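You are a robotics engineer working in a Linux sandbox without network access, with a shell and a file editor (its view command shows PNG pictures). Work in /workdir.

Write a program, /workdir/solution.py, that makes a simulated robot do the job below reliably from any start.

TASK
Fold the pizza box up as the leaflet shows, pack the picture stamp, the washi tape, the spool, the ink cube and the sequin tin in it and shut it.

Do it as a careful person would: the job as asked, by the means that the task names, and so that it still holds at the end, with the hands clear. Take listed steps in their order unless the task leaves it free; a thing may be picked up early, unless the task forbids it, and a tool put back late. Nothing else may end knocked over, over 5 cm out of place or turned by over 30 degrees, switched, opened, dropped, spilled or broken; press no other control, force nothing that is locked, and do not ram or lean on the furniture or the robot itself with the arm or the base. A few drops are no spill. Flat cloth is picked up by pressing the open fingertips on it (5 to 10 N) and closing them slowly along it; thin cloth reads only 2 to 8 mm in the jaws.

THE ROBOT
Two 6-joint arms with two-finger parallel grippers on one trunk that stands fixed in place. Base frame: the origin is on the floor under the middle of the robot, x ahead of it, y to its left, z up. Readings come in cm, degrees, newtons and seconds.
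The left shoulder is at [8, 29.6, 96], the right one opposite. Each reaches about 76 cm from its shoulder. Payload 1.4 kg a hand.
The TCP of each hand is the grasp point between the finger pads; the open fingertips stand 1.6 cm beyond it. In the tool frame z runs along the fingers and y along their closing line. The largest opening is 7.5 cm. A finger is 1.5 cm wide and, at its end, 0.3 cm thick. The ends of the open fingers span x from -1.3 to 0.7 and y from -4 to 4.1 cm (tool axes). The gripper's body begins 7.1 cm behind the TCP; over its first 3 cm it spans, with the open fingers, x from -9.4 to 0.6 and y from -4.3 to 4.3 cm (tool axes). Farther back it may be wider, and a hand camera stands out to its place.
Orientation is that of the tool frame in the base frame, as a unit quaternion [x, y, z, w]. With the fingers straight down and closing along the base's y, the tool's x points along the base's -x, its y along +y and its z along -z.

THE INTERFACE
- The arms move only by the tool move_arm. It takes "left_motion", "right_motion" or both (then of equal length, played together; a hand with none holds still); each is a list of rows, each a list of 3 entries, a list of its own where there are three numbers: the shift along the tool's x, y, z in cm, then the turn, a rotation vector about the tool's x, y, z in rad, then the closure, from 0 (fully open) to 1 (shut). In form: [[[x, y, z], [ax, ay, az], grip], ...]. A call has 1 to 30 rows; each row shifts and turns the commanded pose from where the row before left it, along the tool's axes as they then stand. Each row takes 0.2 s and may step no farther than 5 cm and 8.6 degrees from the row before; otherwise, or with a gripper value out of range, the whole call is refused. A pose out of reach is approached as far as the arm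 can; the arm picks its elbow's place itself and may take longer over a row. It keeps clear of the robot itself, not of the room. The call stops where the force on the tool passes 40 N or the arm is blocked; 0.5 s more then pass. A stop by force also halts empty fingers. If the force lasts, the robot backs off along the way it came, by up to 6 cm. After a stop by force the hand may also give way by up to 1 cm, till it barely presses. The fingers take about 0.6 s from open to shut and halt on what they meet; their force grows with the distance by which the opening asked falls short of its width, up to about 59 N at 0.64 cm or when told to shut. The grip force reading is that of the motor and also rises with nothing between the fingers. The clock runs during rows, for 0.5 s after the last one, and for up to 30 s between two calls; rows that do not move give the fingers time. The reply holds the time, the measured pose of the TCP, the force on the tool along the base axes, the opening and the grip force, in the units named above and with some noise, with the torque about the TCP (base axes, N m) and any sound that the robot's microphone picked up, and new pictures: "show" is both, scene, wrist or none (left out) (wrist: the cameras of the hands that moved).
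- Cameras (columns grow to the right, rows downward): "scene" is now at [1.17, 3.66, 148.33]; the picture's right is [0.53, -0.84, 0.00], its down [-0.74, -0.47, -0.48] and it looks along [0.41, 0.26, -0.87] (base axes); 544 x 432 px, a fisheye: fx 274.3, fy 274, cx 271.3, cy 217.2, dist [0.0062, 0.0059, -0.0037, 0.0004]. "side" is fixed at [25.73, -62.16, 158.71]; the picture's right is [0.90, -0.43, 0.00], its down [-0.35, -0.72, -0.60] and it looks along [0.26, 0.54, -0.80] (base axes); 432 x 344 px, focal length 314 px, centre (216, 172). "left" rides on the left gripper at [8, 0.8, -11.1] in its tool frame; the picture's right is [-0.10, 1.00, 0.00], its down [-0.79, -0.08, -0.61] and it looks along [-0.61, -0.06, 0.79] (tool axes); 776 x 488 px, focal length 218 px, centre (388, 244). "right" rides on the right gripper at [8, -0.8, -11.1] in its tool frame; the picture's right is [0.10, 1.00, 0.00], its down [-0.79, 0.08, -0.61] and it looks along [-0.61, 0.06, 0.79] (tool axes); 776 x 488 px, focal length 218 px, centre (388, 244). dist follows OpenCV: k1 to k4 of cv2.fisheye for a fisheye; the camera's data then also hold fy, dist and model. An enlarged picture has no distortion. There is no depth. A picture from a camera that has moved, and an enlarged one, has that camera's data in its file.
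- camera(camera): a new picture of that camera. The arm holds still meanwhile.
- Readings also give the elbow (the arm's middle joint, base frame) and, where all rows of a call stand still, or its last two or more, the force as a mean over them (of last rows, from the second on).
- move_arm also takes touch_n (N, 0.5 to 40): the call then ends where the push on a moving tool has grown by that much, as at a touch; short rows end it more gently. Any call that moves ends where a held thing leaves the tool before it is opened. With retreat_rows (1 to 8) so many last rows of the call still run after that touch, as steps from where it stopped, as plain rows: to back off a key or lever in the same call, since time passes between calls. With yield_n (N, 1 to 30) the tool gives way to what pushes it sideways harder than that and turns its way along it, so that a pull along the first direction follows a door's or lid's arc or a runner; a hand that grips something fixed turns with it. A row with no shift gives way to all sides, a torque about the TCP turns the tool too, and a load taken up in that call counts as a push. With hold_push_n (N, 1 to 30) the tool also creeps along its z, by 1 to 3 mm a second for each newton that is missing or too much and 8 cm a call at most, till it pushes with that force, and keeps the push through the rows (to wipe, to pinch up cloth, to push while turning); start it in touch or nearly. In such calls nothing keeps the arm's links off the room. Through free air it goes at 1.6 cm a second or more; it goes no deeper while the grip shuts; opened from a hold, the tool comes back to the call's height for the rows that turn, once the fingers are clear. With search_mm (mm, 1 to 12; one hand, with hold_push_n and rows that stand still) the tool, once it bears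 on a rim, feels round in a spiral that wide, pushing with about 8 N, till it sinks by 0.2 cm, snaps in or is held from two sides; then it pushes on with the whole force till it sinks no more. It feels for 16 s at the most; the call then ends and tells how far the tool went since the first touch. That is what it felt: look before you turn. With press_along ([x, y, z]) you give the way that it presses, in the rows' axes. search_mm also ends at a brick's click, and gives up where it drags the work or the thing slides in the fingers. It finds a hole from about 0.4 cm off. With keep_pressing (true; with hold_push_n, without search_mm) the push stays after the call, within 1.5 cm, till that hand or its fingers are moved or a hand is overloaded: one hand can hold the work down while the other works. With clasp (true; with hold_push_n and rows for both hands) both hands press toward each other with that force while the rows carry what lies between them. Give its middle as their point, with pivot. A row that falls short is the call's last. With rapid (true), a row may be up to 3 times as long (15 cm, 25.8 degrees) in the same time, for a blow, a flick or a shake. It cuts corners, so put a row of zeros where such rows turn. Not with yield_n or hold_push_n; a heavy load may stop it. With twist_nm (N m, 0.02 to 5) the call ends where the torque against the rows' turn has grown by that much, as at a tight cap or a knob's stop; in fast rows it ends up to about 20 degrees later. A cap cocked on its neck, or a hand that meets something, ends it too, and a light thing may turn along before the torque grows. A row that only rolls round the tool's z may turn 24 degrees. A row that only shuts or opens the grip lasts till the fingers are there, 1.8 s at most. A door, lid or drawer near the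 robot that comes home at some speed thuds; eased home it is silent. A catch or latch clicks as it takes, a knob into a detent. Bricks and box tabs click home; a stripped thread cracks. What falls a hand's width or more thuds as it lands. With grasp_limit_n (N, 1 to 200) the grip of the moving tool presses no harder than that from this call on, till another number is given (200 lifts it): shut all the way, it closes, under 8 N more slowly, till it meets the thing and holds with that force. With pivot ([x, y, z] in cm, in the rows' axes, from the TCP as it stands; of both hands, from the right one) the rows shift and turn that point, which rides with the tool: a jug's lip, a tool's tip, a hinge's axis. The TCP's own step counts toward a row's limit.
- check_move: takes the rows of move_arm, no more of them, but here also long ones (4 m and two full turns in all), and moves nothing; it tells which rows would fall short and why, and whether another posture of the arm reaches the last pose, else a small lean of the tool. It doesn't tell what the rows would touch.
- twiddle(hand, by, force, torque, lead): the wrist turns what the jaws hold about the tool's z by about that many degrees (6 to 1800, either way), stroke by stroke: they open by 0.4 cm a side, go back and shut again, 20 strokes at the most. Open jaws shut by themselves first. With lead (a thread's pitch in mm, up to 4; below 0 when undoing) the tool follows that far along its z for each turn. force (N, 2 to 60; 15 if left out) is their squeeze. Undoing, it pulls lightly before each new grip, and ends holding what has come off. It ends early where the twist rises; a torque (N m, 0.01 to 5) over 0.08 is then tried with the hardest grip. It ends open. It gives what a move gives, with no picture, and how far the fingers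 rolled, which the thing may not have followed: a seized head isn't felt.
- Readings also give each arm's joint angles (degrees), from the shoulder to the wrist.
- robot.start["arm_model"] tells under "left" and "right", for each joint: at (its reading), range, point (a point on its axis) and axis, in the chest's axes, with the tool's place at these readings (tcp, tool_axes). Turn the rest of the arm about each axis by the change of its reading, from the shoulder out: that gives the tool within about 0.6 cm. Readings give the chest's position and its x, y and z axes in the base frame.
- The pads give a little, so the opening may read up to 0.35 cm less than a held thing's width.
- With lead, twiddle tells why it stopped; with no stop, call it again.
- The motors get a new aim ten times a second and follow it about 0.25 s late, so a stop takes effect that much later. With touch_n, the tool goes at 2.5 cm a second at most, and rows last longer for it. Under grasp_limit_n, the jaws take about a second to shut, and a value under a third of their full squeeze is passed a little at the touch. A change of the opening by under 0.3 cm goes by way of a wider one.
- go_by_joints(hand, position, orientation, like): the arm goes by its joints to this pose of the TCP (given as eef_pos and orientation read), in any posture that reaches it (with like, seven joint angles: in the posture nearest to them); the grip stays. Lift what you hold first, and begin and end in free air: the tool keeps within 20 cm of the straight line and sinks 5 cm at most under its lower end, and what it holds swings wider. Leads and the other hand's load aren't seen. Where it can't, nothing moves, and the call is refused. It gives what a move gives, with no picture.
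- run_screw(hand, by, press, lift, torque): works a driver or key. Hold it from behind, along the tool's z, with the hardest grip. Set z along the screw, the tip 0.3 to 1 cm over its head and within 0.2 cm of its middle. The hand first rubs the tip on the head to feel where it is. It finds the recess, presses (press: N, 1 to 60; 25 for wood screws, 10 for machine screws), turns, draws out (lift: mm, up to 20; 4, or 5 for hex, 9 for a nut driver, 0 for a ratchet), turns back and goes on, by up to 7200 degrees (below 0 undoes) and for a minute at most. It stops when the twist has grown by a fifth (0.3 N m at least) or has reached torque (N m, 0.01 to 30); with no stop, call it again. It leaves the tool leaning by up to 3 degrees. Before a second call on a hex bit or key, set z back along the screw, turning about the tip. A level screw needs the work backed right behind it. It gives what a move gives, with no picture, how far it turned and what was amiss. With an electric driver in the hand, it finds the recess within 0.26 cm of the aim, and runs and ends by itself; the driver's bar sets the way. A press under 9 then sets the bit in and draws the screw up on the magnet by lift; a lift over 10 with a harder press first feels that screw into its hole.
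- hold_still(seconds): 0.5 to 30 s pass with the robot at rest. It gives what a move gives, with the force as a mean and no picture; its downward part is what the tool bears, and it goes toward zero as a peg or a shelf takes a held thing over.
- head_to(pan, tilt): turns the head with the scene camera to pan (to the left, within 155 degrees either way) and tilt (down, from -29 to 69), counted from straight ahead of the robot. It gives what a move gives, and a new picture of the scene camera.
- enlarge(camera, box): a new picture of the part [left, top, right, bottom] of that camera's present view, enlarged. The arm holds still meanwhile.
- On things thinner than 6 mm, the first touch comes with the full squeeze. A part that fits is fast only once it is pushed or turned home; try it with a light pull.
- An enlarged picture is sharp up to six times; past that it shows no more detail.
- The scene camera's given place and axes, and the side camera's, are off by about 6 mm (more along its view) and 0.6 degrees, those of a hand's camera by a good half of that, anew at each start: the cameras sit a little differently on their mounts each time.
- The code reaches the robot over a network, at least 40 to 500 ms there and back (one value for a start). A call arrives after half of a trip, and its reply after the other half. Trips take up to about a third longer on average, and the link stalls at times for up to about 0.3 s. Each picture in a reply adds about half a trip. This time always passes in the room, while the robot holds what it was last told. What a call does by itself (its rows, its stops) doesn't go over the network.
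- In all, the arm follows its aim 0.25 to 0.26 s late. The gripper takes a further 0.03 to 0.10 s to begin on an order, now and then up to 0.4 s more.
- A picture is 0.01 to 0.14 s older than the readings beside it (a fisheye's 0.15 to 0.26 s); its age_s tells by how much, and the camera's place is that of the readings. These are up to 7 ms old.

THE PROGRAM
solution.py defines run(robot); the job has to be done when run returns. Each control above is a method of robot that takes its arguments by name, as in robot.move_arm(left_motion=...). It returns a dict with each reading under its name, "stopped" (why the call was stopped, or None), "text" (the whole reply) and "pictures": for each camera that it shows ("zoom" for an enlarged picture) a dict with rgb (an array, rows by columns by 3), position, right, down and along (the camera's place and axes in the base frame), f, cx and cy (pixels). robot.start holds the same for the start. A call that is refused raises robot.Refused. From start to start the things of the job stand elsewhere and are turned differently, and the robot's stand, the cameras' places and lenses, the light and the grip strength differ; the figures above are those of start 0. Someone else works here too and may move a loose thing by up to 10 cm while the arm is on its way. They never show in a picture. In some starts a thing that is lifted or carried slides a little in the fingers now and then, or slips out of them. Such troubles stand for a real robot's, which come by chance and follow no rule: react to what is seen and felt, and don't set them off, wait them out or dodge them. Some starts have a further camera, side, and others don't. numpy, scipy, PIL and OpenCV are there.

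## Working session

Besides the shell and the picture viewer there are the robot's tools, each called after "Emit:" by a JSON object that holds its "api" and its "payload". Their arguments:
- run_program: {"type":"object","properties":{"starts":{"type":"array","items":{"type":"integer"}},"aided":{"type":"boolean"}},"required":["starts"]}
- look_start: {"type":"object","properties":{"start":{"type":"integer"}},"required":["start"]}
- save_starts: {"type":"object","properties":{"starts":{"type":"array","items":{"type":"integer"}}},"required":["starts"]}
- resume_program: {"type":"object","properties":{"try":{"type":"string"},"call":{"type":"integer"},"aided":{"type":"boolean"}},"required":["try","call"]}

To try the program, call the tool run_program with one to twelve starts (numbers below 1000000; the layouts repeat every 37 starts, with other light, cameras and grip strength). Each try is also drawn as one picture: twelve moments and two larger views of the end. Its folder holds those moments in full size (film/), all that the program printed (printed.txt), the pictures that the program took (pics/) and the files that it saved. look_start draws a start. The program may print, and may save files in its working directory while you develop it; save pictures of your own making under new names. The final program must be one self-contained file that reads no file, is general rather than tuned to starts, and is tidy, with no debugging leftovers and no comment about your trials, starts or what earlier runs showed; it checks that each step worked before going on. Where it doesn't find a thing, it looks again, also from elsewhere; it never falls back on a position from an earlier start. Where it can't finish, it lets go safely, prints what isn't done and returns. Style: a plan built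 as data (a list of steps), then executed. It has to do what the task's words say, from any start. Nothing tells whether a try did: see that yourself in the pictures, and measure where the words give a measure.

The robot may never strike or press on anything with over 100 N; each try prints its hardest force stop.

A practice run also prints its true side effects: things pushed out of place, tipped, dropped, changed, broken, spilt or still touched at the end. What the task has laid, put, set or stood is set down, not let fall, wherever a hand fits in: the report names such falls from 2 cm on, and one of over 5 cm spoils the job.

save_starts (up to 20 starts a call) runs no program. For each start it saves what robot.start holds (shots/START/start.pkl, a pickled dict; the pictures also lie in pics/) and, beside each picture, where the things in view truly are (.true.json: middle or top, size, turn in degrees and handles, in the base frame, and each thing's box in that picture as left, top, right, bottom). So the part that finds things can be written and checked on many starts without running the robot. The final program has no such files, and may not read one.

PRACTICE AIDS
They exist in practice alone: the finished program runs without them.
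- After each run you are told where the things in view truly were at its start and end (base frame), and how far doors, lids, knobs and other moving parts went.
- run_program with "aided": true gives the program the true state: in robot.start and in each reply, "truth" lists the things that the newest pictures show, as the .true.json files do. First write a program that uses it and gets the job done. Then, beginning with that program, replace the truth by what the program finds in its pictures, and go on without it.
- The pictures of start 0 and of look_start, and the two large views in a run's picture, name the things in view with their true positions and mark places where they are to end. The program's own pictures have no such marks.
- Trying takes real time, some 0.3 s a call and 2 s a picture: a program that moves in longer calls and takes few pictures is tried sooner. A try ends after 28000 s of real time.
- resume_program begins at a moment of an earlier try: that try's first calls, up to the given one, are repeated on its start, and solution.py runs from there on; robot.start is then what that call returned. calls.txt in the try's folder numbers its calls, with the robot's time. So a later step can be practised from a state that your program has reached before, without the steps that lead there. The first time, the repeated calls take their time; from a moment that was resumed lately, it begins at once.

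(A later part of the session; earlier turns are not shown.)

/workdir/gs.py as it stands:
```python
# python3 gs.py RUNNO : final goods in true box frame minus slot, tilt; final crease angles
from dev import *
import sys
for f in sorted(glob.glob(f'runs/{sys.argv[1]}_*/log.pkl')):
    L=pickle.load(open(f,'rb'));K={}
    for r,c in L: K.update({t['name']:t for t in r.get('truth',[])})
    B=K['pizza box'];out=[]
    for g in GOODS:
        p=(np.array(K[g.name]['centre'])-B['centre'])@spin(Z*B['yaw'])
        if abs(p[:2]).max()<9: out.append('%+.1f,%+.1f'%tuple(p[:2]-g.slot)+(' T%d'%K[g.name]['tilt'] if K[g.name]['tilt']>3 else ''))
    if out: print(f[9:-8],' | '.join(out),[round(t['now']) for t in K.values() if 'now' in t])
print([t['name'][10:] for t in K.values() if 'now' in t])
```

Emit:
{"api": "run_program", "payload": {"starts": [0,2,5,6,9,10,12,16,19,23,34,35], "aided": true}}

```text
start 0: the program ran to its end; ended at 1579 s after 745 calls; force stops 0; side effects: none; picture: runs/093_start0/film.png
truly, at the start (base frame, cm): pizza box middle [50.9, -13.6, 74.1], turned 153.0 degrees; picture stamp middle [49.8, 21.5, 75.9], turned -59.0 degrees; pizza box inside top [50.9, -13.7, 74.3], turned 153.0 degrees; washi tape middle [58.1, 25.5, 75.7], turned -65.0 degrees; spool middle [57.0, 16.9, 76.3], turned -65.0 degrees; ink cube middle [48.4, 12.7, 75.8], turned -74.0 degrees; sequin tin middle [41.5, 17.6, 75.9], turned -65.0 degrees; goods board middle [51.3, 18.4, 74.4], turned -65.0 degrees; pizza box right side middle [41.4, -8.7, 74.1], turned to 0.0 degrees (shut 90.0, open 0.0); pizza box right back ear middle [36.3, -18.6, 74.1], turned to 0.0 degrees (shut 90.0, open 0.0); pizza box right front ear middle [46.6, 1.3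, 74.1], turned to -0.0 degrees (shut 90.0, open 0.0); pizza box right lid wing middle [32.1, -28.9, 74.1], turned to 0.0 degrees (shut 90.0, open 0.0); pizza box back wall middle [45.8, -23.6, 74.1], turned to -0.0 degrees (shut 90.0, open 0.0); pizza box front wall middle [56.1, -3.6, 74.1], turned to -0.0 degrees (shut 90.0, open 0.0); pizza box inner wall middle [58.7, 1.5, 74.1], turned to -0.0 degrees (shut 90.0, open 0.0); pizza box wall top middle [57.4, -1.1, 74.1], turned to -0.0 degrees (shut 90.0, open 0.0)
truly, at the end (base frame, cm): pizza box middle [40.6, -8.6, 74.1], turned -165.0 degrees; picture stamp middle [38.3, -12.4, 75.4], turned -75.0 degrees; pizza box inside top [40.7, -8.8, 74.3], turned -165.0 degrees; washi tape middle [44.9, -13.2, 75.2], turned -146.0 degrees; spool middle [44.0, -7.6, 75.8], turned -157.0 degrees; ink cube middle [42.6, -3.2, 75.3], turned 14.0 degrees; sequin tin middle [36.5, -5.9, 75.4], turned -96.0 degrees; pizza box right back ear middle [37.7, -18.1, 76.7], turned to 89.6 degrees (shut 90.0, open 0.0); pizza box back wall middle [43.0, -17.1, 76.7], turned to 87.6 degrees (shut 90.0, open 0.0); pizza box right lid wing middle [33.3, -11.1, 77.0], turned to 89.3 degrees (shut 90.0, open 0.0); pizza box right side middle [32.8, -10.8, 76.7], turned to 89.6 degrees (shut 90.0, open 0.0); pizza box left back ear middle [48.0, -15.2, 76.7], turned to 89.5 degrees (shut 90.0, open 0.0); pizza box lid middle [40.8, -9.3, 79.0], turned to 94.1 degrees (shut 90.0, open 0.0); goods board middle [51.3, 18.4, 74.4], turned -65.0 degrees; pizza box left lid wing middle [48.1, -7.0, 77.0], turned to 93.1 degrees (shut 90.0, open 0.0); pizza box left side middle [48.5, -6.4, 76.7], turned to 89.6 degrees (shut 90.0, open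 0.0)
truly, parts that move: pizza box right side turns from 90 (shut) to 0 (open) degrees: 0 at the start, 0 to 148.2 on the way, 89.6 at the end; pizza box right back ear turns from 90 (shut) to 0 (open) degrees: 0 at the start, -27.8 to 162.2 on the way, 89.6 at the end; pizza box right front ear turns from 90 (shut) to 0 (open) degrees: -0 at the start, -27.8 to 154.7 on the way, 89.6 at the end; pizza box right lid wing turns from 90 (shut) to 0 (open) degrees: 0 at the start, 0 to 152.8 on the way, 89.3 at the end; pizza box back wall turns from 90 (shut) to 0 (open) degrees: -0 at the start, -0.3 to 90.5 on the way, 87.6 at the end; pizza box front wall turns from 90 (shut) to 0 (open) degrees: -0 at the start, -5.3 to 90.5 on the way, 89.5 at the end; pizza box inner wall turns from 90 (shut) to 0 (open) degrees: -0 at the start, -0.2 to 108.2 on the way, 91.1 at the end; pizza box wall top turns from 90 (shut) to 0 (open) degrees: -0 at the start, -0.6 to 97 on the way, 88.8 at the end

start 2: the program ran to its end; ended at 1880 s after 770 calls; force stops 2, the hardest at 40 N; side effects: none; picture: runs/093_start2/film.png
truly, at the start (base frame, cm): pizza box middle [41.4, -6.7, 74.1], turned -179.0 degrees; picture stamp middle [49.5, 34.9, 75.9], turned 143.0 degrees; pizza box inside top [41.4, -6.9, 74.3], turned -179.0 degrees; washi tape middle [43.4, 28.0, 75.7], turned 137.0 degrees; spool middle [41.0, 36.4, 76.3], turned 137.0 degrees; ink cube middle [47.4, 43.6, 75.8], turned 128.0 degrees; sequin tin middle [55.7, 41.7, 75.9], turned 137.0 degrees; pizza box right front ear middle [30.5, 4.4, 74.1], turned to -0.0 degrees (shut 90.0, open 0.0); pizza box right side middle [30.7, -6.9, 74.1], turned to -0.0 degrees (shut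 90.0, open 0.0); pizza box front wall middle [41.2, 4.5, 74.1], turned to -0.0 degrees (shut 90.0, open 0.0); pizza box wall top middle [41.2, 7.4, 74.1], turned to -0.0 degrees (shut 90.0, open 0.0); pizza box inner wall middle [41.1, 10.3, 74.1], turned to -0.0 degrees (shut 90.0, open 0.0); pizza box right back ear middle [31.0, -18.1, 74.1], turned to 0.0 degrees (shut 90.0, open 0.0); goods board middle [47.0, 37.2, 74.4], turned 137.0 degrees; pizza box back wall middle [41.7, -17.9, 74.1], turned to -0.0 degrees (shut 90.0, open 0.0); pizza box left front ear middle [51.9, 4.8, 74.1], turned to -0.0 degrees (shut 90.0, open 0.0)
truly, at the end (base frame, cm): pizza box middle [45.5, 2.9, 74.1], turned 177.0 degrees; picture stamp middle [42.4, 0.2, 75.4], turned 87.0 degrees; pizza box inside top [45.5, 2.7, 74.3], turned 177.0 degrees; washi tape middle [48.1, -2.3, 75.2], turned 78.0 degrees; spool middle [48.4, 3.0, 75.8], turned 33.0 degrees; ink cube middle [48.7, 7.7, 75.3], turned -4.0 degrees; sequin tin middle [42.6, 6.6, 75.4], turned 33.0 degrees; goods board middle [46.9, 37.2, 74.4], turned 137.0 degrees; pizza box right front ear middle [40.7, 11.5, 76.7], turned to 89.6 degrees (shut 90.0, open 0.0); pizza box wall top middle [45.9, 11.2, 79.3], turned to 88.6 degrees (shut 90.0, open 0.0); pizza box front wall middle [45.9, 11.6, 76.7], turned to 89.5 degrees (shut 90.0, open 0.0); pizza box inner wall middle [45.9, 10.9, 76.7], turned to 91.9 degrees (shut 90.0, open 0.0); pizza box lid flap middle [45.9, 10.4, 77.2], turned to 86.2 degrees (shut 90.0, open 0.0); pizza box left front ear middle [51.2, 10.9, 76.7], turned to 89.6 degrees (shut 90.0, open 0.0); pizza box right back ear middle [39.7, -5.2, 76.7], turned to 89.5 degrees (shut 90.0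, open 0.0); pizza box back wall middle [45.0, -5.9, 76.7], turned to 87.5 degrees (shut 90.0, open 0.0)
truly, parts that move: pizza box right front ear turns from 90 (shut) to 0 (open) degrees: -0 at the start, -29.2 to 156.7 on the way, 89.6 at the end; pizza box right side turns from 90 (shut) to 0 (open) degrees: -0 at the start, -0 to 148.7 on the way, 89.2 at the end; pizza box front wall turns from 90 (shut) to 0 (open) degrees: -0 at the start, -4.9 to 90.5 on the way, 89.5 at the end; pizza box wall top turns from 90 (shut) to 0 (open) degrees: -0 at the start, -0.1 to 97.3 on the way, 88.6 at the end; pizza box inner wall turns from 90 (shut) to 0 (open) degrees: -0 at the start, -0.1 to 108 on the way, 91.9 at the end; pizza box right back ear turns from 90 (shut) to 0 (open) degrees: 0 at the start, -29.7 to 162 on the way, 89.5 at the end; pizza box back wall turns from 90 (shut) to 0 (open) degrees: -0 at the start, -1.1 to 90.6 on the way, 87.5 at the end; pizza box left front ear turns from 90 (shut) to 0 (open) degrees: -0 at the start, -27.8 to 156 on the way, 89.6 at the end

start 5: the program ran to its end; ended at 2024 s after 891 calls; force stops 1, the hardest at 40 N; side effects: none; picture: runs/093_start5/film.png
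truly, at the start (base frame, cm): pizza box middle [55.2, -31.3, 74.1], turned 144.0 degrees; picture stamp middle [58.1, 21.3, 75.9], turned 61.0 degrees; pizza box inside top [55.1, -31.5, 74.3], turned 144.0 degrees; washi tape middle [50.4, 26.4, 75.7], turned 55.0 degrees; spool middle [58.4, 29.9, 76.3], turned 55.0 degrees; ink cube middle [66.4, 24.6, 75.8], turned 46.0 degrees; sequin tin middle [65.7, 16.1, 75.9], turned 55.0 degrees; pizza box right side middle [46.5, -25.1, 74.1], turned to 0.0 degrees (shut 90.0, open 0.0); pizza box right back ear middle [40.0, -34.2, 74.1], turned to 0.0 degrees (shut 90.0, open 0.0); pizza box right front ear middle [53.1, -16.0, 74.1], turned to -0.0 degrees (shut 90.0, open 0.0); pizza box right lid wing middle [34.4, -43.8, 74.1], turned to 0.0 degrees (shut 90.0, open 0.0); pizza box back wall middle [48.7, -40.5, 74.1], turned to -0.0 degrees (shut 90.0, open 0.0); pizza box front wall middle [61.8, -22.2, 74.1], turned to -0.0 degrees (shut 90.0, open 0.0); pizza box wall top middle [63.5, -19.9, 74.1], turned to -0.0 degrees (shut 90.0, open 0.0); pizza box inner wall middle [65.2, -17.6, 74.1], turned to 0.0 degrees (shut 90.0, open 0.0); pizza box lid middle [42.4, -49.1, 74.1], turned to -0.0 degrees (shut 90.0, open 0.0)
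truly, at the end (base frame, cm): pizza box middle [48.0, 10.5, 74.1], turned 162.0 degrees; picture stamp middle [44.0, 9.1, 75.4], turned -109.0 degrees; pizza box inside top [48.0, 10.3, 74.3], turned 162.0 degrees; washi tape middle [49.1, 5.6, 75.2], turned -21.0 degrees; spool middle [50.8, 10.3, 75.8], turned 9.0 degrees; ink cube middle [52.5, 15.3, 75.3], turned 161.0 degrees; sequin tin middle [46.2, 14.9, 75.4], turned -35.0 degrees; pizza box right front ear middle [45.6, 20.1, 76.8], turned to 89.6 degrees (shut 90.0, open 0.0); pizza box right lid wing middle [38.7, 13.0, 80.5], turned to -4.3 degrees (shut 90.0, open 0.0); pizza box wall top middle [50.7, 18.4, 79.3], turned to 86.2 degrees (shut 90.0, open 0.0); pizza box lid flap middle [50.4, 17.5, 79.3], turned to 91.6 degrees (shut 90.0, open 0.0); pizza box right side middle [40.2, 13.1, 76.7], turned to 88.9 degrees (shut 90.0, open 0.0); pizza box front wall middle [50.8, 18.7, 76.7], turned to 89.4 degrees (shut 90.0, open 0.0); pizza box inner wall middle [50.5, 18.0, 76.8], turned to 92.9 degrees (shut 90.0, open 0.0); pizza box lid middle [47.8, 9.7, 80.3], turned to 85.4 degrees (shut 90.0, open 0.0); pizza box left front ear middle [55.6, 16.7, 76.7], turned to 89.6 degrees (shut 90.0, open 0.0)
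truly, parts that move: pizza box right side turns from 90 (shut) to 0 (open) degrees: 0 at the start, -0.2 to 144.1 on the way, 88.9 at the end; pizza box right back ear turns from 90 (shut) to 0 (open) degrees: 0 at the start, -21.9 to 163.5 on the way, 92.9 at the end; pizza box right front ear turns from 90 (shut) to 0 (open) degrees: -0 at the start, -22 to 153.8 on the way, 89.6 at the end; pizza box right lid wing turns from 90 (shut) to 0 (open) degrees: 0 at the start, -4.3 to 1.3 on the way, -4.3 at the end; pizza box back wall turns from 90 (shut) to 0 (open) degrees: -0 at the start, -1.5 to 90.6 on the way, 86.6 at the end; pizza box front wall turns from 90 (shut) to 0 (open) degrees: -0 at the start, -10.4 to 90.5 on the way, 89.4 at the end; pizza box wall top turns from 90 (shut) to 0 (open) degrees: -0 at the start, -0.4 to 97.4 on the way, 86.2 at the end; pizza box inner wall turns from 90 (shut) to 0 (open) degrees: 0 at the start, -0.1 to 108.6 on the way, 92.9 at the end

start 6: the program ran to its end; ended at 356 s after 200 calls; force stops 0; side effects: none; picture: runs/093_start6/film.png
truly, at the start (base frame, cm): pizza box middle [49.9, -17.3, 74.1], turned 178.0 degrees; picture stamp middle [48.3, 22.5, 75.9], turned -153.0 degrees; pizza box inside top [49.9, -17.5, 74.3], turned 178.0 degrees; washi tape middle [51.8, 14.0, 75.7], turned -159.0 degrees; spool middle [43.2, 15.6, 76.3], turned -159.0 degrees; ink cube middle [39.5, 24.4, 75.8], turned -168.0 degrees; sequin tin middle [44.9, 31.0, 75.9], turned -159.0 degrees; goods board middle [45.1, 21.2, 74.4], turned -159.0 degrees; pizza box right front ear middle [39.6, -5.7, 74.1], turned to -0.0 degrees (shut 90.0, open 0.0); pizza box right side middle [39.2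, -16.9, 74.1], turned to -0.0 degrees (shut 90.0, open 0.0); pizza box front wall middle [50.3, -6.1, 74.1], turned to -0.0 degrees (shut 90.0, open 0.0); pizza box right back ear middle [38.8, -28.1, 74.1], turned to 0.0 degrees (shut 90.0, open 0.0); pizza box wall top middle [50.4, -3.2, 74.1], turned to -0.0 degrees (shut 90.0, open 0.0); pizza box inner wall middle [50.5, -0.4, 74.1], turned to -0.0 degrees (shut 90.0, open 0.0); pizza box back wall middle [49.4, -28.5, 74.1], turned to -0.0 degrees (shut 90.0, open 0.0); pizza box right lid wing middle [39.3, -39.2, 74.1], turned to 0.0 degrees (shut 90.0, open 0.0)
truly, at the end (base frame, cm): pizza box middle [53.5, -18.0, 74.1], turned 176.0 degrees; picture stamp middle [48.3, 22.5, 75.9], turned -153.0 degrees; pizza box inside top [53.5, -18.1, 74.3], turned 176.0 degrees; washi tape middle [51.8, 14.0, 75.7], turned -159.0 degrees; spool middle [43.2, 15.6, 76.3], turned -159.0 degrees; ink cube middle [39.5, 24.4, 75.8], turned -168.0 degrees; sequin tin middle [44.9, 31.0, 75.9], turned -159.0 degrees; pizza box right lid wing middle [42.3, -39.5, 74.2], turned to 0.2 degrees (shut 90.0, open 0.0); pizza box right back ear middle [42.3, -28.4, 75.3], turned to 0.1 degrees (shut 90.0, open 0.0); pizza box lid middle [52.0, -39.8, 74.2], turned to -0.3 degrees (shut 90.0, open 0.0); pizza box lid flap middle [51.2, -50.0, 74.2], turned to 0.0 degrees (shut 90.0, open 0.0); pizza box back wall middle [52.7, -29.2, 74.2], turned to 0.2 degrees (shut 90.0, open 0.0); goods board middle [45.1, 21.2, 74.4], turned -159.0 degrees; pizza box right side middle [43.1, -17.2, 75.3], turned to 27.3 degrees (shut 90.0, open 0.0); pizza box left lid wing middle [61.6, -40.8, 74.2], turned to -0.0 degrees (shut 90.0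, open 0.0); pizza box left back ear middle [63.4, -29.9, 74.2], turned to 0.2 degrees (shut 90.0, open 0.0)
truly, parts that move: pizza box right front ear turns from 90 (shut) to 0 (open) degrees: -0 at the start, -0.1 to -0 on the way, -0.1 at the end; pizza box right side turns from 90 (shut) to 0 (open) degrees: -0 at the start, -0 to 53.6 on the way, 27.3 at the end; pizza box front wall turns from 90 (shut) to 0 (open) degrees: -0 at the start, -0 to 1 on the way, 1 at the end; pizza box right back ear turns from 90 (shut) to 0 (open) degrees: 0 at the start, 0 to 0.2 on the way, 0.1 at the end; pizza box wall top turns from 90 (shut) to 0 (open) degrees: -0 at the start, -0.2 to -0 on the way, -0.2 at the end; pizza box inner wall turns from 90 (shut) to 0 (open) degrees: -0 at the start, -0.1 to -0 on the way, -0.1 at the end; pizza box back wall turns from 90 (shut) to 0 (open) degrees: -0 at the start, -0 to 0.2 on the way, 0.2 at the end; pizza box right lid wing turns from 90 (shut) to 0 (open) degrees: 0 at the start, 0 to 0.2 on the way, 0.2 at the end

start 9: the program ran to its end; ended at 408 s after 225 calls; force stops 0; side effects: none; picture: runs/093_start9/film.png
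truly, at the start (base frame, cm): pizza box middle [45.2, -19.1, 74.1], turned 172.0 degrees; picture stamp middle [51.9, 18.2, 75.9], turned 163.0 degrees; pizza box inside top [45.2, -19.2, 74.3], turned 172.0 degrees; washi tape middle [48.5, 9.7, 75.7], turned 157.0 degrees; spool middle [43.5, 16.8, 76.3], turned 157.0 degrees; ink cube middle [47.1, 25.7, 75.8], turned 148.0 degrees; sequin tin middle [55.6, 26.7, 75.9], turned 157.0 degrees; pizza box right front ear middle [36.2, -6.4, 74.1], turned to -0.0 degrees (shut 90.0, open 0.0); pizza box right side middle [34.6, -17.5, 74.1], turned to -0.0 degrees (shut 90.0, open 0.0); pizza box front wall middle [46.8, -7.9, 74.1], turned to -0.0 degrees (shut 90.0, open 0.0); pizza box wall top middle [47.2, -5.1, 74.1], turned to -0.0 degrees (shut 90.0, open 0.0); pizza box inner wall middle [47.6, -2.3, 74.1], turned to -0.0 degrees (shut 90.0, open 0.0); pizza box right back ear middle [33.0, -28.6, 74.1], turned to 0.0 degrees (shut 90.0, open 0.0); pizza box back wall middle [43.6, -30.2, 74.1], turned to -0.0 degrees (shut 90.0, open 0.0); pizza box left front ear middle [57.4, -9.5, 74.1], turned to -0.0 degrees (shut 90.0, open 0.0); pizza box left side middle [55.8, -20.6, 74.1], turned to -0.0 degrees (shut 90.0, open 0.0)
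truly, at the end (base frame, cm): pizza box middle [55.2, -23.0, 74.1], turned 163.0 degrees; picture stamp middle [51.9, 18.2, 75.9], turned 163.0 degrees; pizza box inside top [55.2, -23.1, 74.3], turned 163.0 degrees; washi tape middle [48.5, 9.7, 75.7], turned 157.0 degrees; spool middle [43.5, 16.8, 76.3], turned 157.0 degrees; ink cube middle [47.1, 25.7, 75.8], turned 148.0 degrees; sequin tin middle [55.6, 26.7, 75.9], turned 157.0 degrees; pizza box right lid wing middle [39.5, -41.4, 74.2], turned to 0.1 degrees (shut 90.0, open 0.0); pizza box right back ear middle [42.3, -30.7, 75.7], turned to 0.0 degrees (shut 90.0, open 0.0); pizza box lid middle [48.9, -43.9, 74.2], turned to -0.0 degrees (shut 90.0, open 0.0); pizza box lid flap middle [45.9, -53.7, 74.2], turned to 0.0 degrees (shut 90.0, open 0.0); pizza box back wall middle [52.0, -33.7, 74.2], turned to 0.0 degrees (shut 90.0, open 0.0); pizza box right side middle [45.5, -20.0, 75.7], turned to 38.2 degrees (shut 90.0, open 0.0); pizza box left lid wing middle [58.0, -47.1, 74.2], turned to -0.0 degrees (shut 90.0, open 0.0); goods board middle [48.8, 19.5, 74.4], turned 157.0 degrees; pizza box left back ear middle [62.2, -36.8, 74.2], turned to 0.3 degrees (shut 90.0, open 0.0)
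truly, parts that move: pizza box right front ear turns from 90 (shut) to 0 (open) degrees: -0 at the start, -0 to -0 on the way, 0 at the end; pizza box right side turns from 90 (shut) to 0 (open) degrees: -0 at the start, -0.1 to 69.9 on the way, 38.2 at the end; pizza box front wall turns from 90 (shut) to 0 (open) degrees: -0 at the start, -0 to 0.8 on the way, 0.4 at the end; pizza box wall top turns from 90 (shut) to 0 (open) degrees: -0 at the start, -0.1 to -0 on the way, -0.1 at the end; pizza box inner wall turns from 90 (shut) to 0 (open) degrees: -0 at the start, -0.1 to -0 on the way, -0.1 at the end; pizza box right back ear turns from 90 (shut) to 0 (open) degrees: 0 at the start, 0 to 0.1 on the way, 0 at the end; pizza box back wall turns from 90 (shut) to 0 (open) degrees: -0 at the start, -0 to 0.3 on the way, 0 at the end; pizza box left front ear turns from 90 (shut) to 0 (open) degrees: -0 at the start, -0 to 0.4 on the way, 0.3 at the end

start 10: the program ran to its end; ended at 754 s after 369 calls; force stops 5, the hardest at 46 N; side effects: none; picture: runs/093_start10/film.png
truly, at the start (base frame, cm): pizza box middle [50.9, -28.9, 74.1], turned 172.0 degrees; picture stamp middle [54.2, 4.0, 75.9], turned 106.0 degrees; pizza box inside top [50.8, -29.1, 74.3], turned 172.0 degrees; washi tape middle [45.2, 2.1, 75.7], turned 100.0 degrees; spool middle [48.4, 10.2, 76.3], turned 100.0 degrees; ink cube middle [57.8, 12.1, 75.8], turned 91.0 degrees; sequin tin middle [63.3, 5.6, 75.9], turned 100.0 degrees; goods board middle [53.6, 7.3, 74.4], turned 100.0 degrees; pizza box right front ear middle [41.8, -16.3, 74.1], turned to -0.0 degrees (shut 90.0, open 0.0); pizza box right side middle [40.3, -27.5, 74.1],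 turned to -0.0 degrees (shut 90.0, open 0.0); pizza box front wall middle [52.4, -17.8, 74.1], turned to -0.0 degrees (shut 90.0, open 0.0); pizza box wall top middle [52.8, -15.0, 74.1], turned to -0.0 degrees (shut 90.0, open 0.0); pizza box inner wall middle [53.2, -12.1, 74.1], turned to -0.0 degrees (shut 90.0, open 0.0); pizza box right back ear middle [38.7, -38.5, 74.1], turned to 0.0 degrees (shut 90.0, open 0.0); pizza box back wall middle [49.3, -40.1, 74.1], turned to -0.0 degrees (shut 90.0, open 0.0); pizza box left front ear middle [63.0, -19.3, 74.1], turned to -0.0 degrees (shut 90.0, open 0.0)
truly, at the end (base frame, cm): pizza box middle [44.3, -26.3, 74.2], turned -159.0 degrees; picture stamp middle [54.2, 4.0, 75.9], turned 106.0 degrees; pizza box inside top [44.4, -26.4, 74.3], turned -159.0 degrees; washi tape middle [45.2, 2.1, 75.7], turned 100.0 degrees; spool middle [48.4, 10.2, 76.3], turned 100.0 degrees; ink cube middle [57.8, 12.1, 75.8], turned 91.0 degrees; sequin tin middle [63.3, 5.6, 75.9], turned 100.0 degrees; pizza box right back ear middle [42.1, -35.9, 77.0], turned to 92.5 degrees (shut 90.0, open 0.0); pizza box right side middle [36.5, -29.3, 76.7], turned to 84.0 degrees (shut 90.0, open 0.0); pizza box right lid wing middle [43.4, -50.5, 74.2], turned to 0.1 degrees (shut 90.0, open 0.0); pizza box back wall middle [48.4, -36.7, 74.1], turned to -0.0 degrees (shut 90.0, open 0.0); pizza box right front ear middle [36.1, -20.5, 77.0], turned to 90.0 degrees (shut 90.0, open 0.0); pizza box left back ear middle [52.3, -32.0, 76.8], turned to 91.6 degrees (shut 90.0, open 0.0); pizza box lid middle [52.3, -46.7, 74.1], turned to 0.0 degrees (shut 90.0, open 0.0); pizza box inner wall middle [39.1, -13.0, 80.3], turned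 to 8.6 degrees (shut 90.0, open 0.0); pizza box front wall middle [40.5, -16.5, 76.0], turned to 44.8 degrees (shut 90.0, open 0.0)
truly, parts that move: pizza box right front ear turns from 90 (shut) to 0 (open) degrees: -0 at the start, -28 to 154.6 on the way, 90 at the end; pizza box right side turns from 90 (shut) to 0 (open) degrees: -0 at the start, -0 to 148.4 on the way, 84 at the end; pizza box front wall turns from 90 (shut) to 0 (open) degrees: -0 at the start, -4.3 to 86.6 on the way, 44.8 at the end; pizza box wall top turns from 90 (shut) to 0 (open) degrees: -0 at the start, -1.1 to 9.7 on the way, 0.8 at the end; pizza box inner wall turns from 90 (shut) to 0 (open) degrees: -0 at the start, -0.1 to 24.4 on the way, 8.6 at the end; pizza box right back ear turns from 90 (shut) to 0 (open) degrees: 0 at the start, -28.5 to 162.8 on the way, 92.5 at the end; pizza box back wall turns from 90 (shut) to 0 (open) degrees: -0 at the start, -1 to 2.4 on the way, -0 at the end; pizza box left front ear turns from 90 (shut) to 0 (open) degrees: -0 at the start, -27.8 to 156.7 on the way, 89.4 at the end

start 12: the program ran to its end; ended at 1394 s after 693 calls; force stops 1, the hardest at 40 N; side effects: none; picture: runs/093_start12/film.png
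truly, at the start (base frame, cm): pizza box middle [48.4, -6.0, 74.1], turned 170.0 degrees; picture stamp middle [48.5, 25.6, 75.9], turned 69.0 degrees; pizza box inside top [48.3, -6.2, 74.3], turned 170.0 degrees; washi tape middle [40.2, 29.6, 75.7], turned 63.0 degrees; spool middle [47.7, 34.1, 76.3], turned 63.0 degrees; ink cube middle [56.3, 29.9, 75.8], turned 54.0 degrees; sequin tin middle [56.7, 21.4, 75.9], turned 63.0 degrees; pizza box right side middle [37.8, -4.2, 74.1], turned to -0.0 degrees (shut 90.0, open 0.0); pizza box right front ear middle [39.8, 6.9, 74.1], turned to -0.0 degrees (shut 90.0, open 0.0); pizza box right back ear middle [35.9, -15.2, 74.1], turned to 0.0 degrees (shut 90.0, open 0.0); goods board middle [50.1, 28.6, 74.4], turned 63.0 degrees; pizza box front wall middle [50.3, 5.0, 74.1], turned to -0.0 degrees (shut 90.0, open 0.0); pizza box back wall middle [46.4, -17.1, 74.1], turned to -0.0 degrees (shut 90.0, open 0.0); pizza box wall top middle [50.8, 7.9, 74.1], turned to -0.0 degrees (shut 90.0, open 0.0); pizza box right lid wing middle [35.0, -26.3, 74.1], turned to 0.0 degrees (shut 90.0, open 0.0); pizza box inner wall middle [51.3, 10.7, 74.1], turned to -0.0 degrees (shut 90.0, open 0.0)
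truly, at the end (base frame, cm): pizza box middle [44.9, 0.1, 74.1], turned 171.0 degrees; picture stamp middle [41.3, -1.8, 75.4], turned -99.0 degrees; pizza box inside top [44.9, -0.1, 74.3], turned 171.0 degrees; washi tape middle [47.0, -5.3, 75.2], turned -1.0 degrees; spool middle [47.9, -0.3, 75.8], turned -36.0 degrees; ink cube middle [48.4, 4.2, 75.3], turned -9.0 degrees; sequin tin middle [42.6, 4.1, 75.4], turned -21.0 degrees; goods board middle [50.0, 28.6, 74.4], turned 63.0 degrees; pizza box right front ear middle [41.1, 9.1, 76.7], turned to 89.6 degrees (shut 90.0, open 0.0); pizza box wall top middle [46.2, 8.3, 79.3], turned to 87.8 degrees (shut 90.0, open 0.0); pizza box right back ear middle [38.4, -7.3, 76.7], turned to 89.5 degrees (shut 90.0, open 0.0); pizza box front wall middle [46.3, 8.7, 76.7], turned to 89.5 degrees (shut 90.0, open 0.0); pizza box back wall middle [43.6, -8.6, 76.7], turned to 87.7 degrees (shut 90.0, open 0.0); pizza box inner wall middle [46.2, 8.0, 76.8], turned to 91.7 degrees (shut 90.0, open 0.0); pizza box lid flap middle [46.1, 7.5, 76.5], turned to 84.8 degrees (shut 90.0, open 0.0); pizza box left back ear middle [48.9, -9.0, 76.7], turned to 89.5 degrees (shut 90.0, open 0.0)
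truly, parts that move: pizza box right side turns from 90 (shut) to 0 (open) degrees: -0 at the start, -0 to 150.3 on the way, 90.3 at the end; pizza box right front ear turns from 90 (shut) to 0 (open) degrees: -0 at the start, -35.8 to 155.8 on the way, 89.6 at the end; pizza box right back ear turns from 90 (shut) to 0 (open) degrees: 0 at the start, -36.3 to 161.7 on the way, 89.5 at the end; pizza box front wall turns from 90 (shut) to 0 (open) degrees: -0 at the start, -6.7 to 90.5 on the way, 89.5 at the end; pizza box back wall turns from 90 (shut) to 0 (open) degrees: -0 at the start, -0.7 to 90.5 on the way, 87.7 at the end; pizza box wall top turns from 90 (shut) to 0 (open) degrees: -0 at the start, -0.1 to 97.1 on the way, 87.8 at the end; pizza box right lid wing turns from 90 (shut) to 0 (open) degrees: 0 at the start, 0 to 160.1 on the way, 89.2 at the end; pizza box inner wall turns from 90 (shut) to 0 (open) degrees: -0 at the start, -0.2 to 103.3 on the way, 91.7 at the end

start 16: the program ran to its end; ended at 773 s after 335 calls; force stops 0; side effects: swap box on the floor; picture: runs/093_start16/film.png
truly, at the start (base frame, cm): pizza box middle [46.9, -21.1, 74.1], turned 171.0 degrees; picture stamp middle [63.7, 13.4, 75.9], turned 170.0 degrees; pizza box inside top [46.9, -21.3, 74.3], turned 171.0 degrees; washi tape middle [61.4, 4.5, 75.7], turned 164.0 degrees; spool middle [55.6, 11.0, 76.3], turned 164.0 degrees; ink cube middle [58.0, 20.3, 75.8], turned 155.0 degrees; sequin tin middle [66.3, 22.3, 75.9], turned 164.0 degrees; pizza box right front ear middle [38.2, -8.3, 74.1], turned to -0.0 degrees (shut 90.0, open 0.0); pizza box right side middle [36.3, -19.4, 74.1], turned to -0.0 degrees (shut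 90.0, open 0.0); pizza box front wall middle [48.7, -10.1, 74.1], turned to -0.0 degrees (shut 90.0, open 0.0); pizza box wall top middle [49.2, -7.2, 74.1], turned to -0.0 degrees (shut 90.0, open 0.0); pizza box inner wall middle [49.7, -4.4, 74.1], turned to -0.0 degrees (shut 90.0, open 0.0); pizza box right back ear middle [34.5, -30.4, 74.1], turned to 0.0 degrees (shut 90.0, open 0.0); pizza box back wall middle [45.0, -32.2, 74.1], turned to -0.0 degrees (shut 90.0, open 0.0); pizza box left front ear middle [59.3, -11.8, 74.1], turned to -0.0 degrees (shut 90.0, open 0.0); pizza box left side middle [57.5, -22.9, 74.1], turned to -0.0 degrees (shut 90.0, open 0.0)
truly, at the end (base frame, cm): pizza box middle [36.6, -18.0, 0.2], turned 173.0 degrees; picture stamp middle [63.7, 13.4, 75.9], turned 170.0 degrees; pizza box inside top [36.6, -18.1, 0.3], turned 173.0 degrees; washi tape middle [61.4, 4.5, 75.7], turned 164.0 degrees; spool middle [55.6, 11.0, 76.3], turned 164.0 degrees; ink cube middle [58.0, 20.3, 75.8], turned 155.0 degrees; sequin tin middle [66.3, 22.3, 75.9], turned 164.0 degrees
truly, parts that move: pizza box right front ear turns from 90 (shut) to 0 (open) degrees: -0 at the start, -27.8 to 155.3 on the way, 89 at the end; pizza box right side turns from 90 (shut) to 0 (open) degrees: -0 at the start, -0 to 148.2 on the way, 88.7 at the end; pizza box front wall turns from 90 (shut) to 0 (open) degrees: -0 at the start, -3.8 to 0.7 on the way, 0 at the end; pizza box wall top turns from 90 (shut) to 0 (open) degrees: -0 at the start, -0.7 to 1 on the way, -0 at the end; pizza box inner wall turns from 90 (shut) to 0 (open) degrees: -0 at the start, -0 to 2 on the way, 0 at the end; pizza box right back ear turns from 90 (shut) to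 0 (open) degrees: 0 at the start, -28 to 161.4 on the way, 91.2 at the end; pizza box back wall turns from 90 (shut) to 0 (open) degrees: -0 at the start, -0.7 to 1.2 on the way, -0.3 at the end; pizza box left front ear turns from 90 (shut) to 0 (open) degrees: -0 at the start, -50.6 to 0.3 on the way, -24.5 at the end

start 19: the program ran to its end; ended at 456 s after 270 calls; force stops 2, the hardest at 40 N; side effects: none; picture: runs/093_start19/film.png
truly, at the start (base frame, cm): pizza box middle [44.1, -30.7, 74.1], turned -13.0 degrees; picture stamp middle [55.0, 14.4, 75.9], turned 101.0 degrees; pizza box inside top [44.2, -30.5, 74.3], turned -13.0 degrees; washi tape middle [45.9, 13.4, 75.7], turned 95.0 degrees; spool middle [49.8, 21.1, 76.3], turned 95.0 degrees; ink cube middle [59.4, 22.2, 75.8], turned 86.0 degrees; sequin tin middle [64.2, 15.2, 75.9], turned 95.0 degrees; pizza box left back ear middle [36.1, -17.4, 74.1], turned to 0.0 degrees (shut 90.0, open 0.0); pizza box left lid wing middle [39.5, -6.8, 74.1], turned to 0.0 degrees (shut 90.0, open 0.0); pizza box left side middle [33.7, -28.3, 74.1], turned to -0.0 degrees (shut 90.0, open 0.0); pizza box back wall middle [46.6, -19.7, 74.1], turned to -0.0 degrees (shut 90.0, open 0.0); pizza box lid middle [48.9, -9.3, 74.1], turned to 0.0 degrees (shut 90.0, open 0.0); pizza box lid flap middle [51.1, 0.7, 74.1], turned to 0.0 degrees (shut 90.0, open 0.0); pizza box left front ear middle [31.2, -39.3, 74.1], turned to -0.0 degrees (shut 90.0, open 0.0); pizza box right lid wing middle [58.4, -11.0, 74.1], turned to 0.0 degrees (shut 90.0, open 0.0); pizza box right back ear middle [57.0, -22.1, 74.1], turned to 0.0 degrees (shut 90.0, open 0.0)
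truly, at the end (base frame, cm): pizza box middle [45.7, -30.5, 74.1], turned -11.0 degrees; picture stamp middle [55.0, 14.4, 75.9], turned 101.0 degrees; pizza box inside top [45.8, -30.3, 74.3], turned -11.0 degrees; washi tape middle [45.9, 13.4, 75.7], turned 95.0 degrees; spool middle [49.8, 21.1, 76.3], turned 95.0 degrees; ink cube middle [59.4, 22.2, 75.8], turned 86.0 degrees; sequin tin middle [64.2, 15.2, 75.9], turned 95.0 degrees; pizza box left front ear middle [33.4, -39.5, 75.5], turned to 0.3 degrees (shut 90.0, open 0.0); pizza box wall top middle [43.0, -44.3, 74.2], turned to -0.1 degrees (shut 90.0, open 0.0); pizza box left side middle [35.6, -28.5, 75.5], turned to 31.3 degrees (shut 90.0, open 0.0); pizza box inner wall middle [42.4, -47.1, 74.2], turned to -0.1 degrees (shut 90.0, open 0.0); pizza box front wall middle [43.5, -41.5, 74.2], turned to 0.3 degrees (shut 90.0, open 0.0); pizza box right front ear middle [52.5, -43.3, 76.5], turned to -0.0 degrees (shut 90.0, open 0.0); pizza box right side middle [54.7, -32.3, 76.5], turned to 67.6 degrees (shut 90.0, open 0.0); pizza box left back ear middle [37.8, -17.5, 75.5], turned to 0.1 degrees (shut 90.0, open 0.0); pizza box back wall middle [47.9, -19.5, 74.1], turned to -0.0 degrees (shut 90.0, open 0.0)
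truly, parts that move: pizza box left back ear turns from 90 (shut) to 0 (open) degrees: 0 at the start, 0 to 0.2 on the way, 0.1 at the end; pizza box left lid wing turns from 90 (shut) to 0 (open) degrees: 0 at the start, 0 to 0 on the way, 0 at the end; pizza box left side turns from 90 (shut) to 0 (open) degrees: -0 at the start, -0 to 59 on the way, 31.3 at the end; pizza box back wall turns from 90 (shut) to 0 (open) degrees: -0 at the start, -0 to 0.2 on the way, -0 at the end; pizza box lid turns from 90 (shut) to 0 (open) degrees: 0 at the start, 0 to 0 on the way, 0 at the end; pizza box lid flap turns from 90 (shut) to 0 (open) degrees: 0 at the start, 0 to 0 on the way, 0 at the end; pizza box left front ear turns from 90 (shut) to 0 (open) degrees: -0 at the start, -0 to 0.5 on the way, 0.3 at the end; pizza box right lid wing turns from 90 (shut) to 0 (open) degrees: 0 at the start, 0 to 0.1 on the way, 0.1 at the end

start 23: the program ran to its end; ended at 1071 s after 492 calls; force stops 0; side effects: swap box on the floor; picture: runs/093_start23/film.png
truly, at the start (base frame, cm): pizza box middle [46.3, -16.4, 74.1], turned -15.0 degrees; picture stamp middle [50.3, 31.0, 75.9], turned -68.0 degrees; pizza box inside top [46.3, -16.2, 74.3], turned -15.0 degrees; washi tape middle [59.1, 33.7, 75.7], turned -74.0 degrees; spool middle [56.7, 25.3, 76.3], turned -74.0 degrees; ink cube middle [47.6, 22.5, 75.8], turned -83.0 degrees; sequin tin middle [41.5, 28.4, 75.9], turned -74.0 degrees; pizza box left back ear middle [38.8, -2.9, 74.1], turned to 0.0 degrees (shut 90.0, open 0.0); pizza box left side middle [35.9, -13.7, 74.1], turned to -0.0 degrees (shut 90.0, open 0.0); pizza box left lid wing middle [42.5, 7.6, 74.1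], turned to 0.0 degrees (shut 90.0, open 0.0); pizza box back wall middle [49.1, -5.5, 74.1], turned to -0.0 degrees (shut 90.0, open 0.0); goods board middle [51.3, 27.7, 74.4], turned -74.0 degrees; pizza box left front ear middle [33.1, -24.6, 74.1], turned to -0.0 degrees (shut 90.0, open 0.0); pizza box lid middle [51.8, 4.8, 74.1], turned to 0.0 degrees (shut 90.0, open 0.0); pizza box lid flap middle [54.4, 14.7, 74.1], turned to 0.0 degrees (shut 90.0, open 0.0); pizza box front wall middle [43.5, -27.3, 74.1], turned to -0.0 degrees (shut 90.0, open 0.0)
truly, at the end (base frame, cm): pizza box middle [41.1, 5.3, 0.2], turned 15.0 degrees; picture stamp middle [50.2, 31.9, 75.9], turned -71.0 degrees; pizza box inside top [41.0, 5.4, 0.3], turned 15.0 degrees; washi tape middle [59.1, 34.1, 75.7], turned -77.0 degrees; spool middle [56.3, 25.9, 76.3], turned -77.0 degrees; ink cube middle [47.0, 23.5, 75.8], turned -86.0 degrees; sequin tin middle [41.2, 29.8, 75.9], turned -77.0 degrees; goods board middle [50.9, 28.6, 74.4], turned -77.0 degrees
truly, parts that move: pizza box left back ear turns from 90 (shut) to 0 (open) degrees: 0 at the start, -19.1 to 163.1 on the way, 92 at the end; pizza box left side turns from 90 (shut) to 0 (open) degrees: -0 at the start, -0 to 144.7 on the way, 89.2 at the end; pizza box left lid wing turns from 90 (shut) to 0 (open) degrees: 0 at the start, 0 to 163.7 on the way, 97.7 at the end; pizza box back wall turns from 90 (shut) to 0 (open) degrees: -0 at the start, -2.4 to 1.4 on the way, -1.3 at the end; pizza box left front ear turns from 90 (shut) to 0 (open) degrees: -0 at the start, -18.8 to 156.2 on the way, 89.6 at the end; pizza box lid turns from 90 (shut) to 0 (open) degrees: 0 at the start, -2.4 to 5.6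 on the way, -2.4 at the end; pizza box lid flap turns from 90 (shut) to 0 (open) degrees: 0 at the start, 0 to 118.3 on the way, 66.8 at the end; pizza box front wall turns from 90 (shut) to 0 (open) degrees: -0 at the start, -0.2 to 90.5 on the way, 89.4 at the end

start 34: the program crashed; ended at 1479 s after 738 calls; force stops 1, the hardest at 40 N; side effects: none; picture: runs/093_start34/film.png
truly, at the start (base frame, cm): pizza box middle [36.9, -29.0, 74.1], turned -170.0 degrees; picture stamp middle [34.0, 11.2, 75.9], turned -19.0 degrees; pizza box inside top [37.0, -29.2, 74.3], turned -170.0 degrees; washi tape middle [37.7, 19.7, 75.7], turned -25.0 degrees; spool middle [42.5, 12.4, 76.3], turned -25.0 degrees; ink cube middle [38.7, 3.6, 75.8], turned -34.0 degrees; sequin tin middle [30.2, 2.9, 75.9], turned -25.0 degrees; pizza box wall top middle [34.6, -15.1, 74.1], turned to -0.0 degrees (shut 90.0, open 0.0); pizza box inner wall middle [34.1, -12.3, 74.1], turned to -0.0 degrees (shut 90.0, open 0.0); pizza box right front ear middle [24.5, -19.7, 74.1], turned to -0.0 degrees (shut 90.0, open 0.0); pizza box front wall middle [35.1, -18.0, 74.1], turned to -0.0 degrees (shut 90.0, open 0.0); pizza box right side middle [26.4, -30.8, 74.1], turned to -0.0 degrees (shut 90.0, open 0.0); pizza box left front ear middle [45.6, -16.2, 74.1], turned to -0.0 degrees (shut 90.0, open 0.0); pizza box left side middle [47.5, -27.2, 74.1], turned to -0.0 degrees (shut 90.0, open 0.0); goods board middle [37.1, 9.8, 74.4], turned -25.0 degrees; pizza box right back ear middle [28.3, -41.8, 74.1], turned to 0.0 degrees (shut 90.0, open 0.0)
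truly, at the end (base frame, cm): pizza box middle [35.6, -17.5, 74.1], turned 177.0 degrees; picture stamp middle [32.7, -19.4, 75.4], turned 88.0 degrees; pizza box inside top [35.6, -17.7, 74.3], turned 177.0 degrees; washi tape middle [38.2, -22.7, 75.2], turned 3.0 degrees; spool middle [38.8, -16.8, 75.8], turned 17.0 degrees; ink cube middle [38.5, -11.8, 75.3], turned -3.0 degrees; sequin tin middle [32.8, -13.7, 75.4], turned 3.0 degrees; pizza box lid flap middle [34.3, -47.3, 81.4], turned to 65.9 degrees (shut 90.0, open 0.0); pizza box right lid wing middle [27.2, -38.5, 79.4], turned to 96.7 degrees (shut 90.0, open 0.0); pizza box lid middle [34.7, -39.0, 77.4], turned to -1.3 degrees (shut 90.0, open 0.0); pizza box left lid wing middle [42.4, -39.2, 79.4], turned to 90.0 degrees (shut 90.0, open 0.0); pizza box right back ear middle [29.9, -25.5, 76.8], turned to 91.6 degrees (shut 90.0, open 0.0); pizza box back wall middle [35.1, -28.6, 74.8], turned to 15.1 degrees (shut 90.0, open 0.0); pizza box left back ear middle [40.6, -26.1, 76.7], turned to 90.0 degrees (shut 90.0, open 0.0); pizza box right side middle [27.5, -17.1, 76.7], turned to 88.9 degrees (shut 90.0, open 0.0); pizza box left side middle [43.8, -17.9, 76.7], turned to 89.2 degrees (shut 90.0, open 0.0)
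truly, parts that move: pizza box wall top turns from 90 (shut) to 0 (open) degrees: -0 at the start, -0.4 to 97.1 on the way, 83.9 at the end; pizza box inner wall turns from 90 (shut) to 0 (open) degrees: -0 at the start, -0.4 to 108 on the way, 95.2 at the end; pizza box right front ear turns from 90 (shut) to 0 (open) degrees: -0 at the start, -32.3 to 158 on the way, 89.6 at the end; pizza box front wall turns from 90 (shut) to 0 (open) degrees: -0 at the start, -4.8 to 90.5 on the way, 89.5 at the end; pizza box right side turns from 90 (shut) to 0 (open) degrees: -0 at the start, -0 to 149.4 on the way, 88.9 at the end; pizza box left front ear turns from 90 (shut) to 0 (open) degrees: -0 at the start, -28 to 157.8 on the way, 89.6 at the end; pizza box left side turns from 90 (shut) to 0 (open) degrees: -0 at the start, -0 to 148.4 on the way, 89.2 at the end; pizza box right back ear turns from 90 (shut) to 0 (open) degrees: 0 at the start, -32.8 to 162.4 on the way, 91.6 at the end
Traceback (most recent call last):
  File "solution.py", line 2199, in run
    finally: flush()
             ~~~~~^^
  File "solution.py", line 2149, in flush
    pickle.dump(LOG,open('log.pkl','wb'));pickle.dump(DATA,open('data.pkl','wb'));pickle.dump(PICS,open('pics.pkl','wb'))
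                                          ~~~~~~~~~~~^^^^^^^^^^^^^^^^^^^^^^^^^^^^
_pickle.PicklingError: Can't pickle <class '<run_path>.Arm'>: import of module '<run_path>' failed

start 35: the program crashed; ended at 2194 s after 1007 calls; force stops 9, the hardest at 52 N; side effects: none; picture: runs/093_start35/film.png
truly, at the start (base frame, cm): pizza box middle [33.0, -30.9, 74.1], turned -172.0 degrees; picture stamp middle [43.1, 7.2, 75.9], turned -79.0 degrees; pizza box inside top [33.0, -31.1, 74.3], turned -172.0 degrees; washi tape middle [52.2, 8.3, 75.7], turned -85.0 degrees; spool middle [48.3, 0.5, 76.3], turned -85.0 degrees; ink cube middle [38.8, -0.6, 75.8], turned -94.0 degrees; sequin tin middle [33.9, 6.4, 75.9], turned -85.0 degrees; pizza box front wall middle [31.4, -19.8, 74.1], turned to -0.0 degrees (shut 90.0, open 0.0); pizza box wall top middle [31.0, -17.0, 74.1], turned to -0.0 degrees (shut 90.0, open 0.0); pizza box inner wall middle [30.6, -14.1, 74.1], turned to -0.0 degrees (shut 90.0, open 0.0); pizza box left front ear middle [42.0, -18.3, 74.1], turned to -0.0 degrees (shut 90.0, open 0.0); goods board middle [43.4, 3.8, 74.4], turned -85.0 degrees; pizza box right front ear middle [20.8, -21.3, 74.1], turned to -0.0 degrees (shut 90.0, open 0.0); pizza box left side middle [43.6, -29.4, 74.1], turned to -0.0 degrees (shut 90.0, open 0.0); pizza box right side middle [22.4, -32.4, 74.1], turned to -0.0 degrees (shut 90.0, open 0.0); pizza box back wall middle [34.6, -42.1, 74.1], turned to -0.0 degrees (shut 90.0, open 0.0)
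truly, at the end (base frame, cm): pizza box middle [40.7, -13.9, 74.1], turned -166.0 degrees; picture stamp middle [38.4, -17.2, 75.4], turned -77.0 degrees; pizza box inside top [40.7, -14.1, 74.3], turned -166.0 degrees; washi tape middle [44.5, -17.8, 75.2], turned 151.0 degrees; spool middle [43.4, -13.1, 75.8], turned 48.0 degrees; ink cube middle [41.7, -7.5, 75.3], turned -76.0 degrees; sequin tin middle [37.1, -12.3, 75.4], turned -118.0 degrees; pizza box right back ear middle [37.5, -23.3, 76.7], turned to 89.4 degrees (shut 90.0, open 0.0); pizza box back wall middle [42.8, -22.5, 76.7], turned to 87.2 degrees (shut 90.0, open 0.0); pizza box right lid wing middle [33.4, -16.0, 78.0], turned to 94.7 degrees (shut 90.0, open 0.0); pizza box right side middle [32.7, -15.9, 76.7], turned to 89.2 degrees (shut 90.0, open 0.0); pizza box lid middle [40.9, -14.7, 79.9], turned to 88.0 degrees (shut 90.0, open 0.0); pizza box left back ear middle [47.9, -20.7, 76.7], turned to 89.6 degrees (shut 90.0, open 0.0); pizza box left lid wing middle [48.2, -12.3, 78.0], turned to 90.0 degrees (shut 90.0, open 0.0); purple t-shirt middle [60.2, 56.0, 76.0], its own corners (two of the hem, then the upper outer ends) [[55.5, 48.4, 74.2], [57.8, 58.5, 74.1], [53.8, 58.7, 74.1], [68.9, 45.1, 74.1]], the middle of its top edge [65.9, 61.3, 74.2], 28% lying open; pizza box left side middle [48.6, -11.9, 76.7], turned to 89.0 degrees (shut 90.0, open 0.0)
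truly, parts that move: pizza box front wall turns from 90 (shut) to 0 (open) degrees: -0 at the start, -4.6 to 90.6 on the way, 89.5 at the end; pizza box wall top turns from 90 (shut) to 0 (open) degrees: -0 at the start, -0.5 to 97.2 on the way, 84.5 at the end; pizza box inner wall turns from 90 (shut) to 0 (open) degrees: -0 at the start, -0.2 to 109.1 on the way, 94.9 at the end; pizza box left front ear turns from 90 (shut) to 0 (open) degrees: -0 at the start, -34.5 to 156.4 on the way, 89.6 at the end; pizza box right front ear turns from 90 (shut) to 0 (open) degrees: -0 at the start, -24.8 to 157.2 on the way, 89.6 at the end; pizza box left side turns from 90 (shut) to 0 (open) degrees: -0 at the start, -0 to 150 on the way, 89 at the end; pizza box right side turns from 90 (shut) to 0 (open) degrees: -0 at the start, -0 to 146.8 on the way, 89.2 at the end; pizza box back wall turns from 90 (shut) to 0 (open) degrees: -0 at the start, -1.7 to 91.1 on the way, 87.2 at the end
Traceback (most recent call last):
  File "solution.py", line 2199, in run
    finally: flush()
             ~~~~~^^
  File "solution.py", line 2149, in flush
    pickle.dump(LOG,open('log.pkl','wb'));pickle.dump(DATA,open('data.pkl','wb'));pickle.dump(PICS,open('pics.pkl','wb'))
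                                          ~~~~~~~~~~~^^^^^^^^^^^^^^^^^^^^^^^^^^^^
_pickle.PicklingError: Can't pickle <class '<run_path>.Arm'>: import of module '<run_path>' failed
```

```bash
cd /workdir; cat > bs.sh <<'E'
for R in runs/$1_*; do echo ${R#runs/} $(grep -c done: $R/out.txt) stops $(grep -c '!!' $R/out.txt) $(grep -o ' t[0-9]* ' $R/out.txt|tail -1) $(grep -E "^stopped|Error|TROUBLE" $R/out.txt|cut -c1-90); done; python3 gs.py $1
E
sh bs.sh 092
```

```text
092_* stopsgrep: runs/092_*/out.txt: No such file or directory
grep: runs/092_*/out.txt: No such file or directory
grep: runs/092_*/out.txt: No such file or directory
grep: runs/092_*/out.txt: No such file or directory
Traceback (most recent call last):
  File "/workdir/gs.py", line 12, in <module>
    print([t['name'][10:] for t in K.values() if 'now' in t])
                                   ^
NameError: name 'K' is not defined
```

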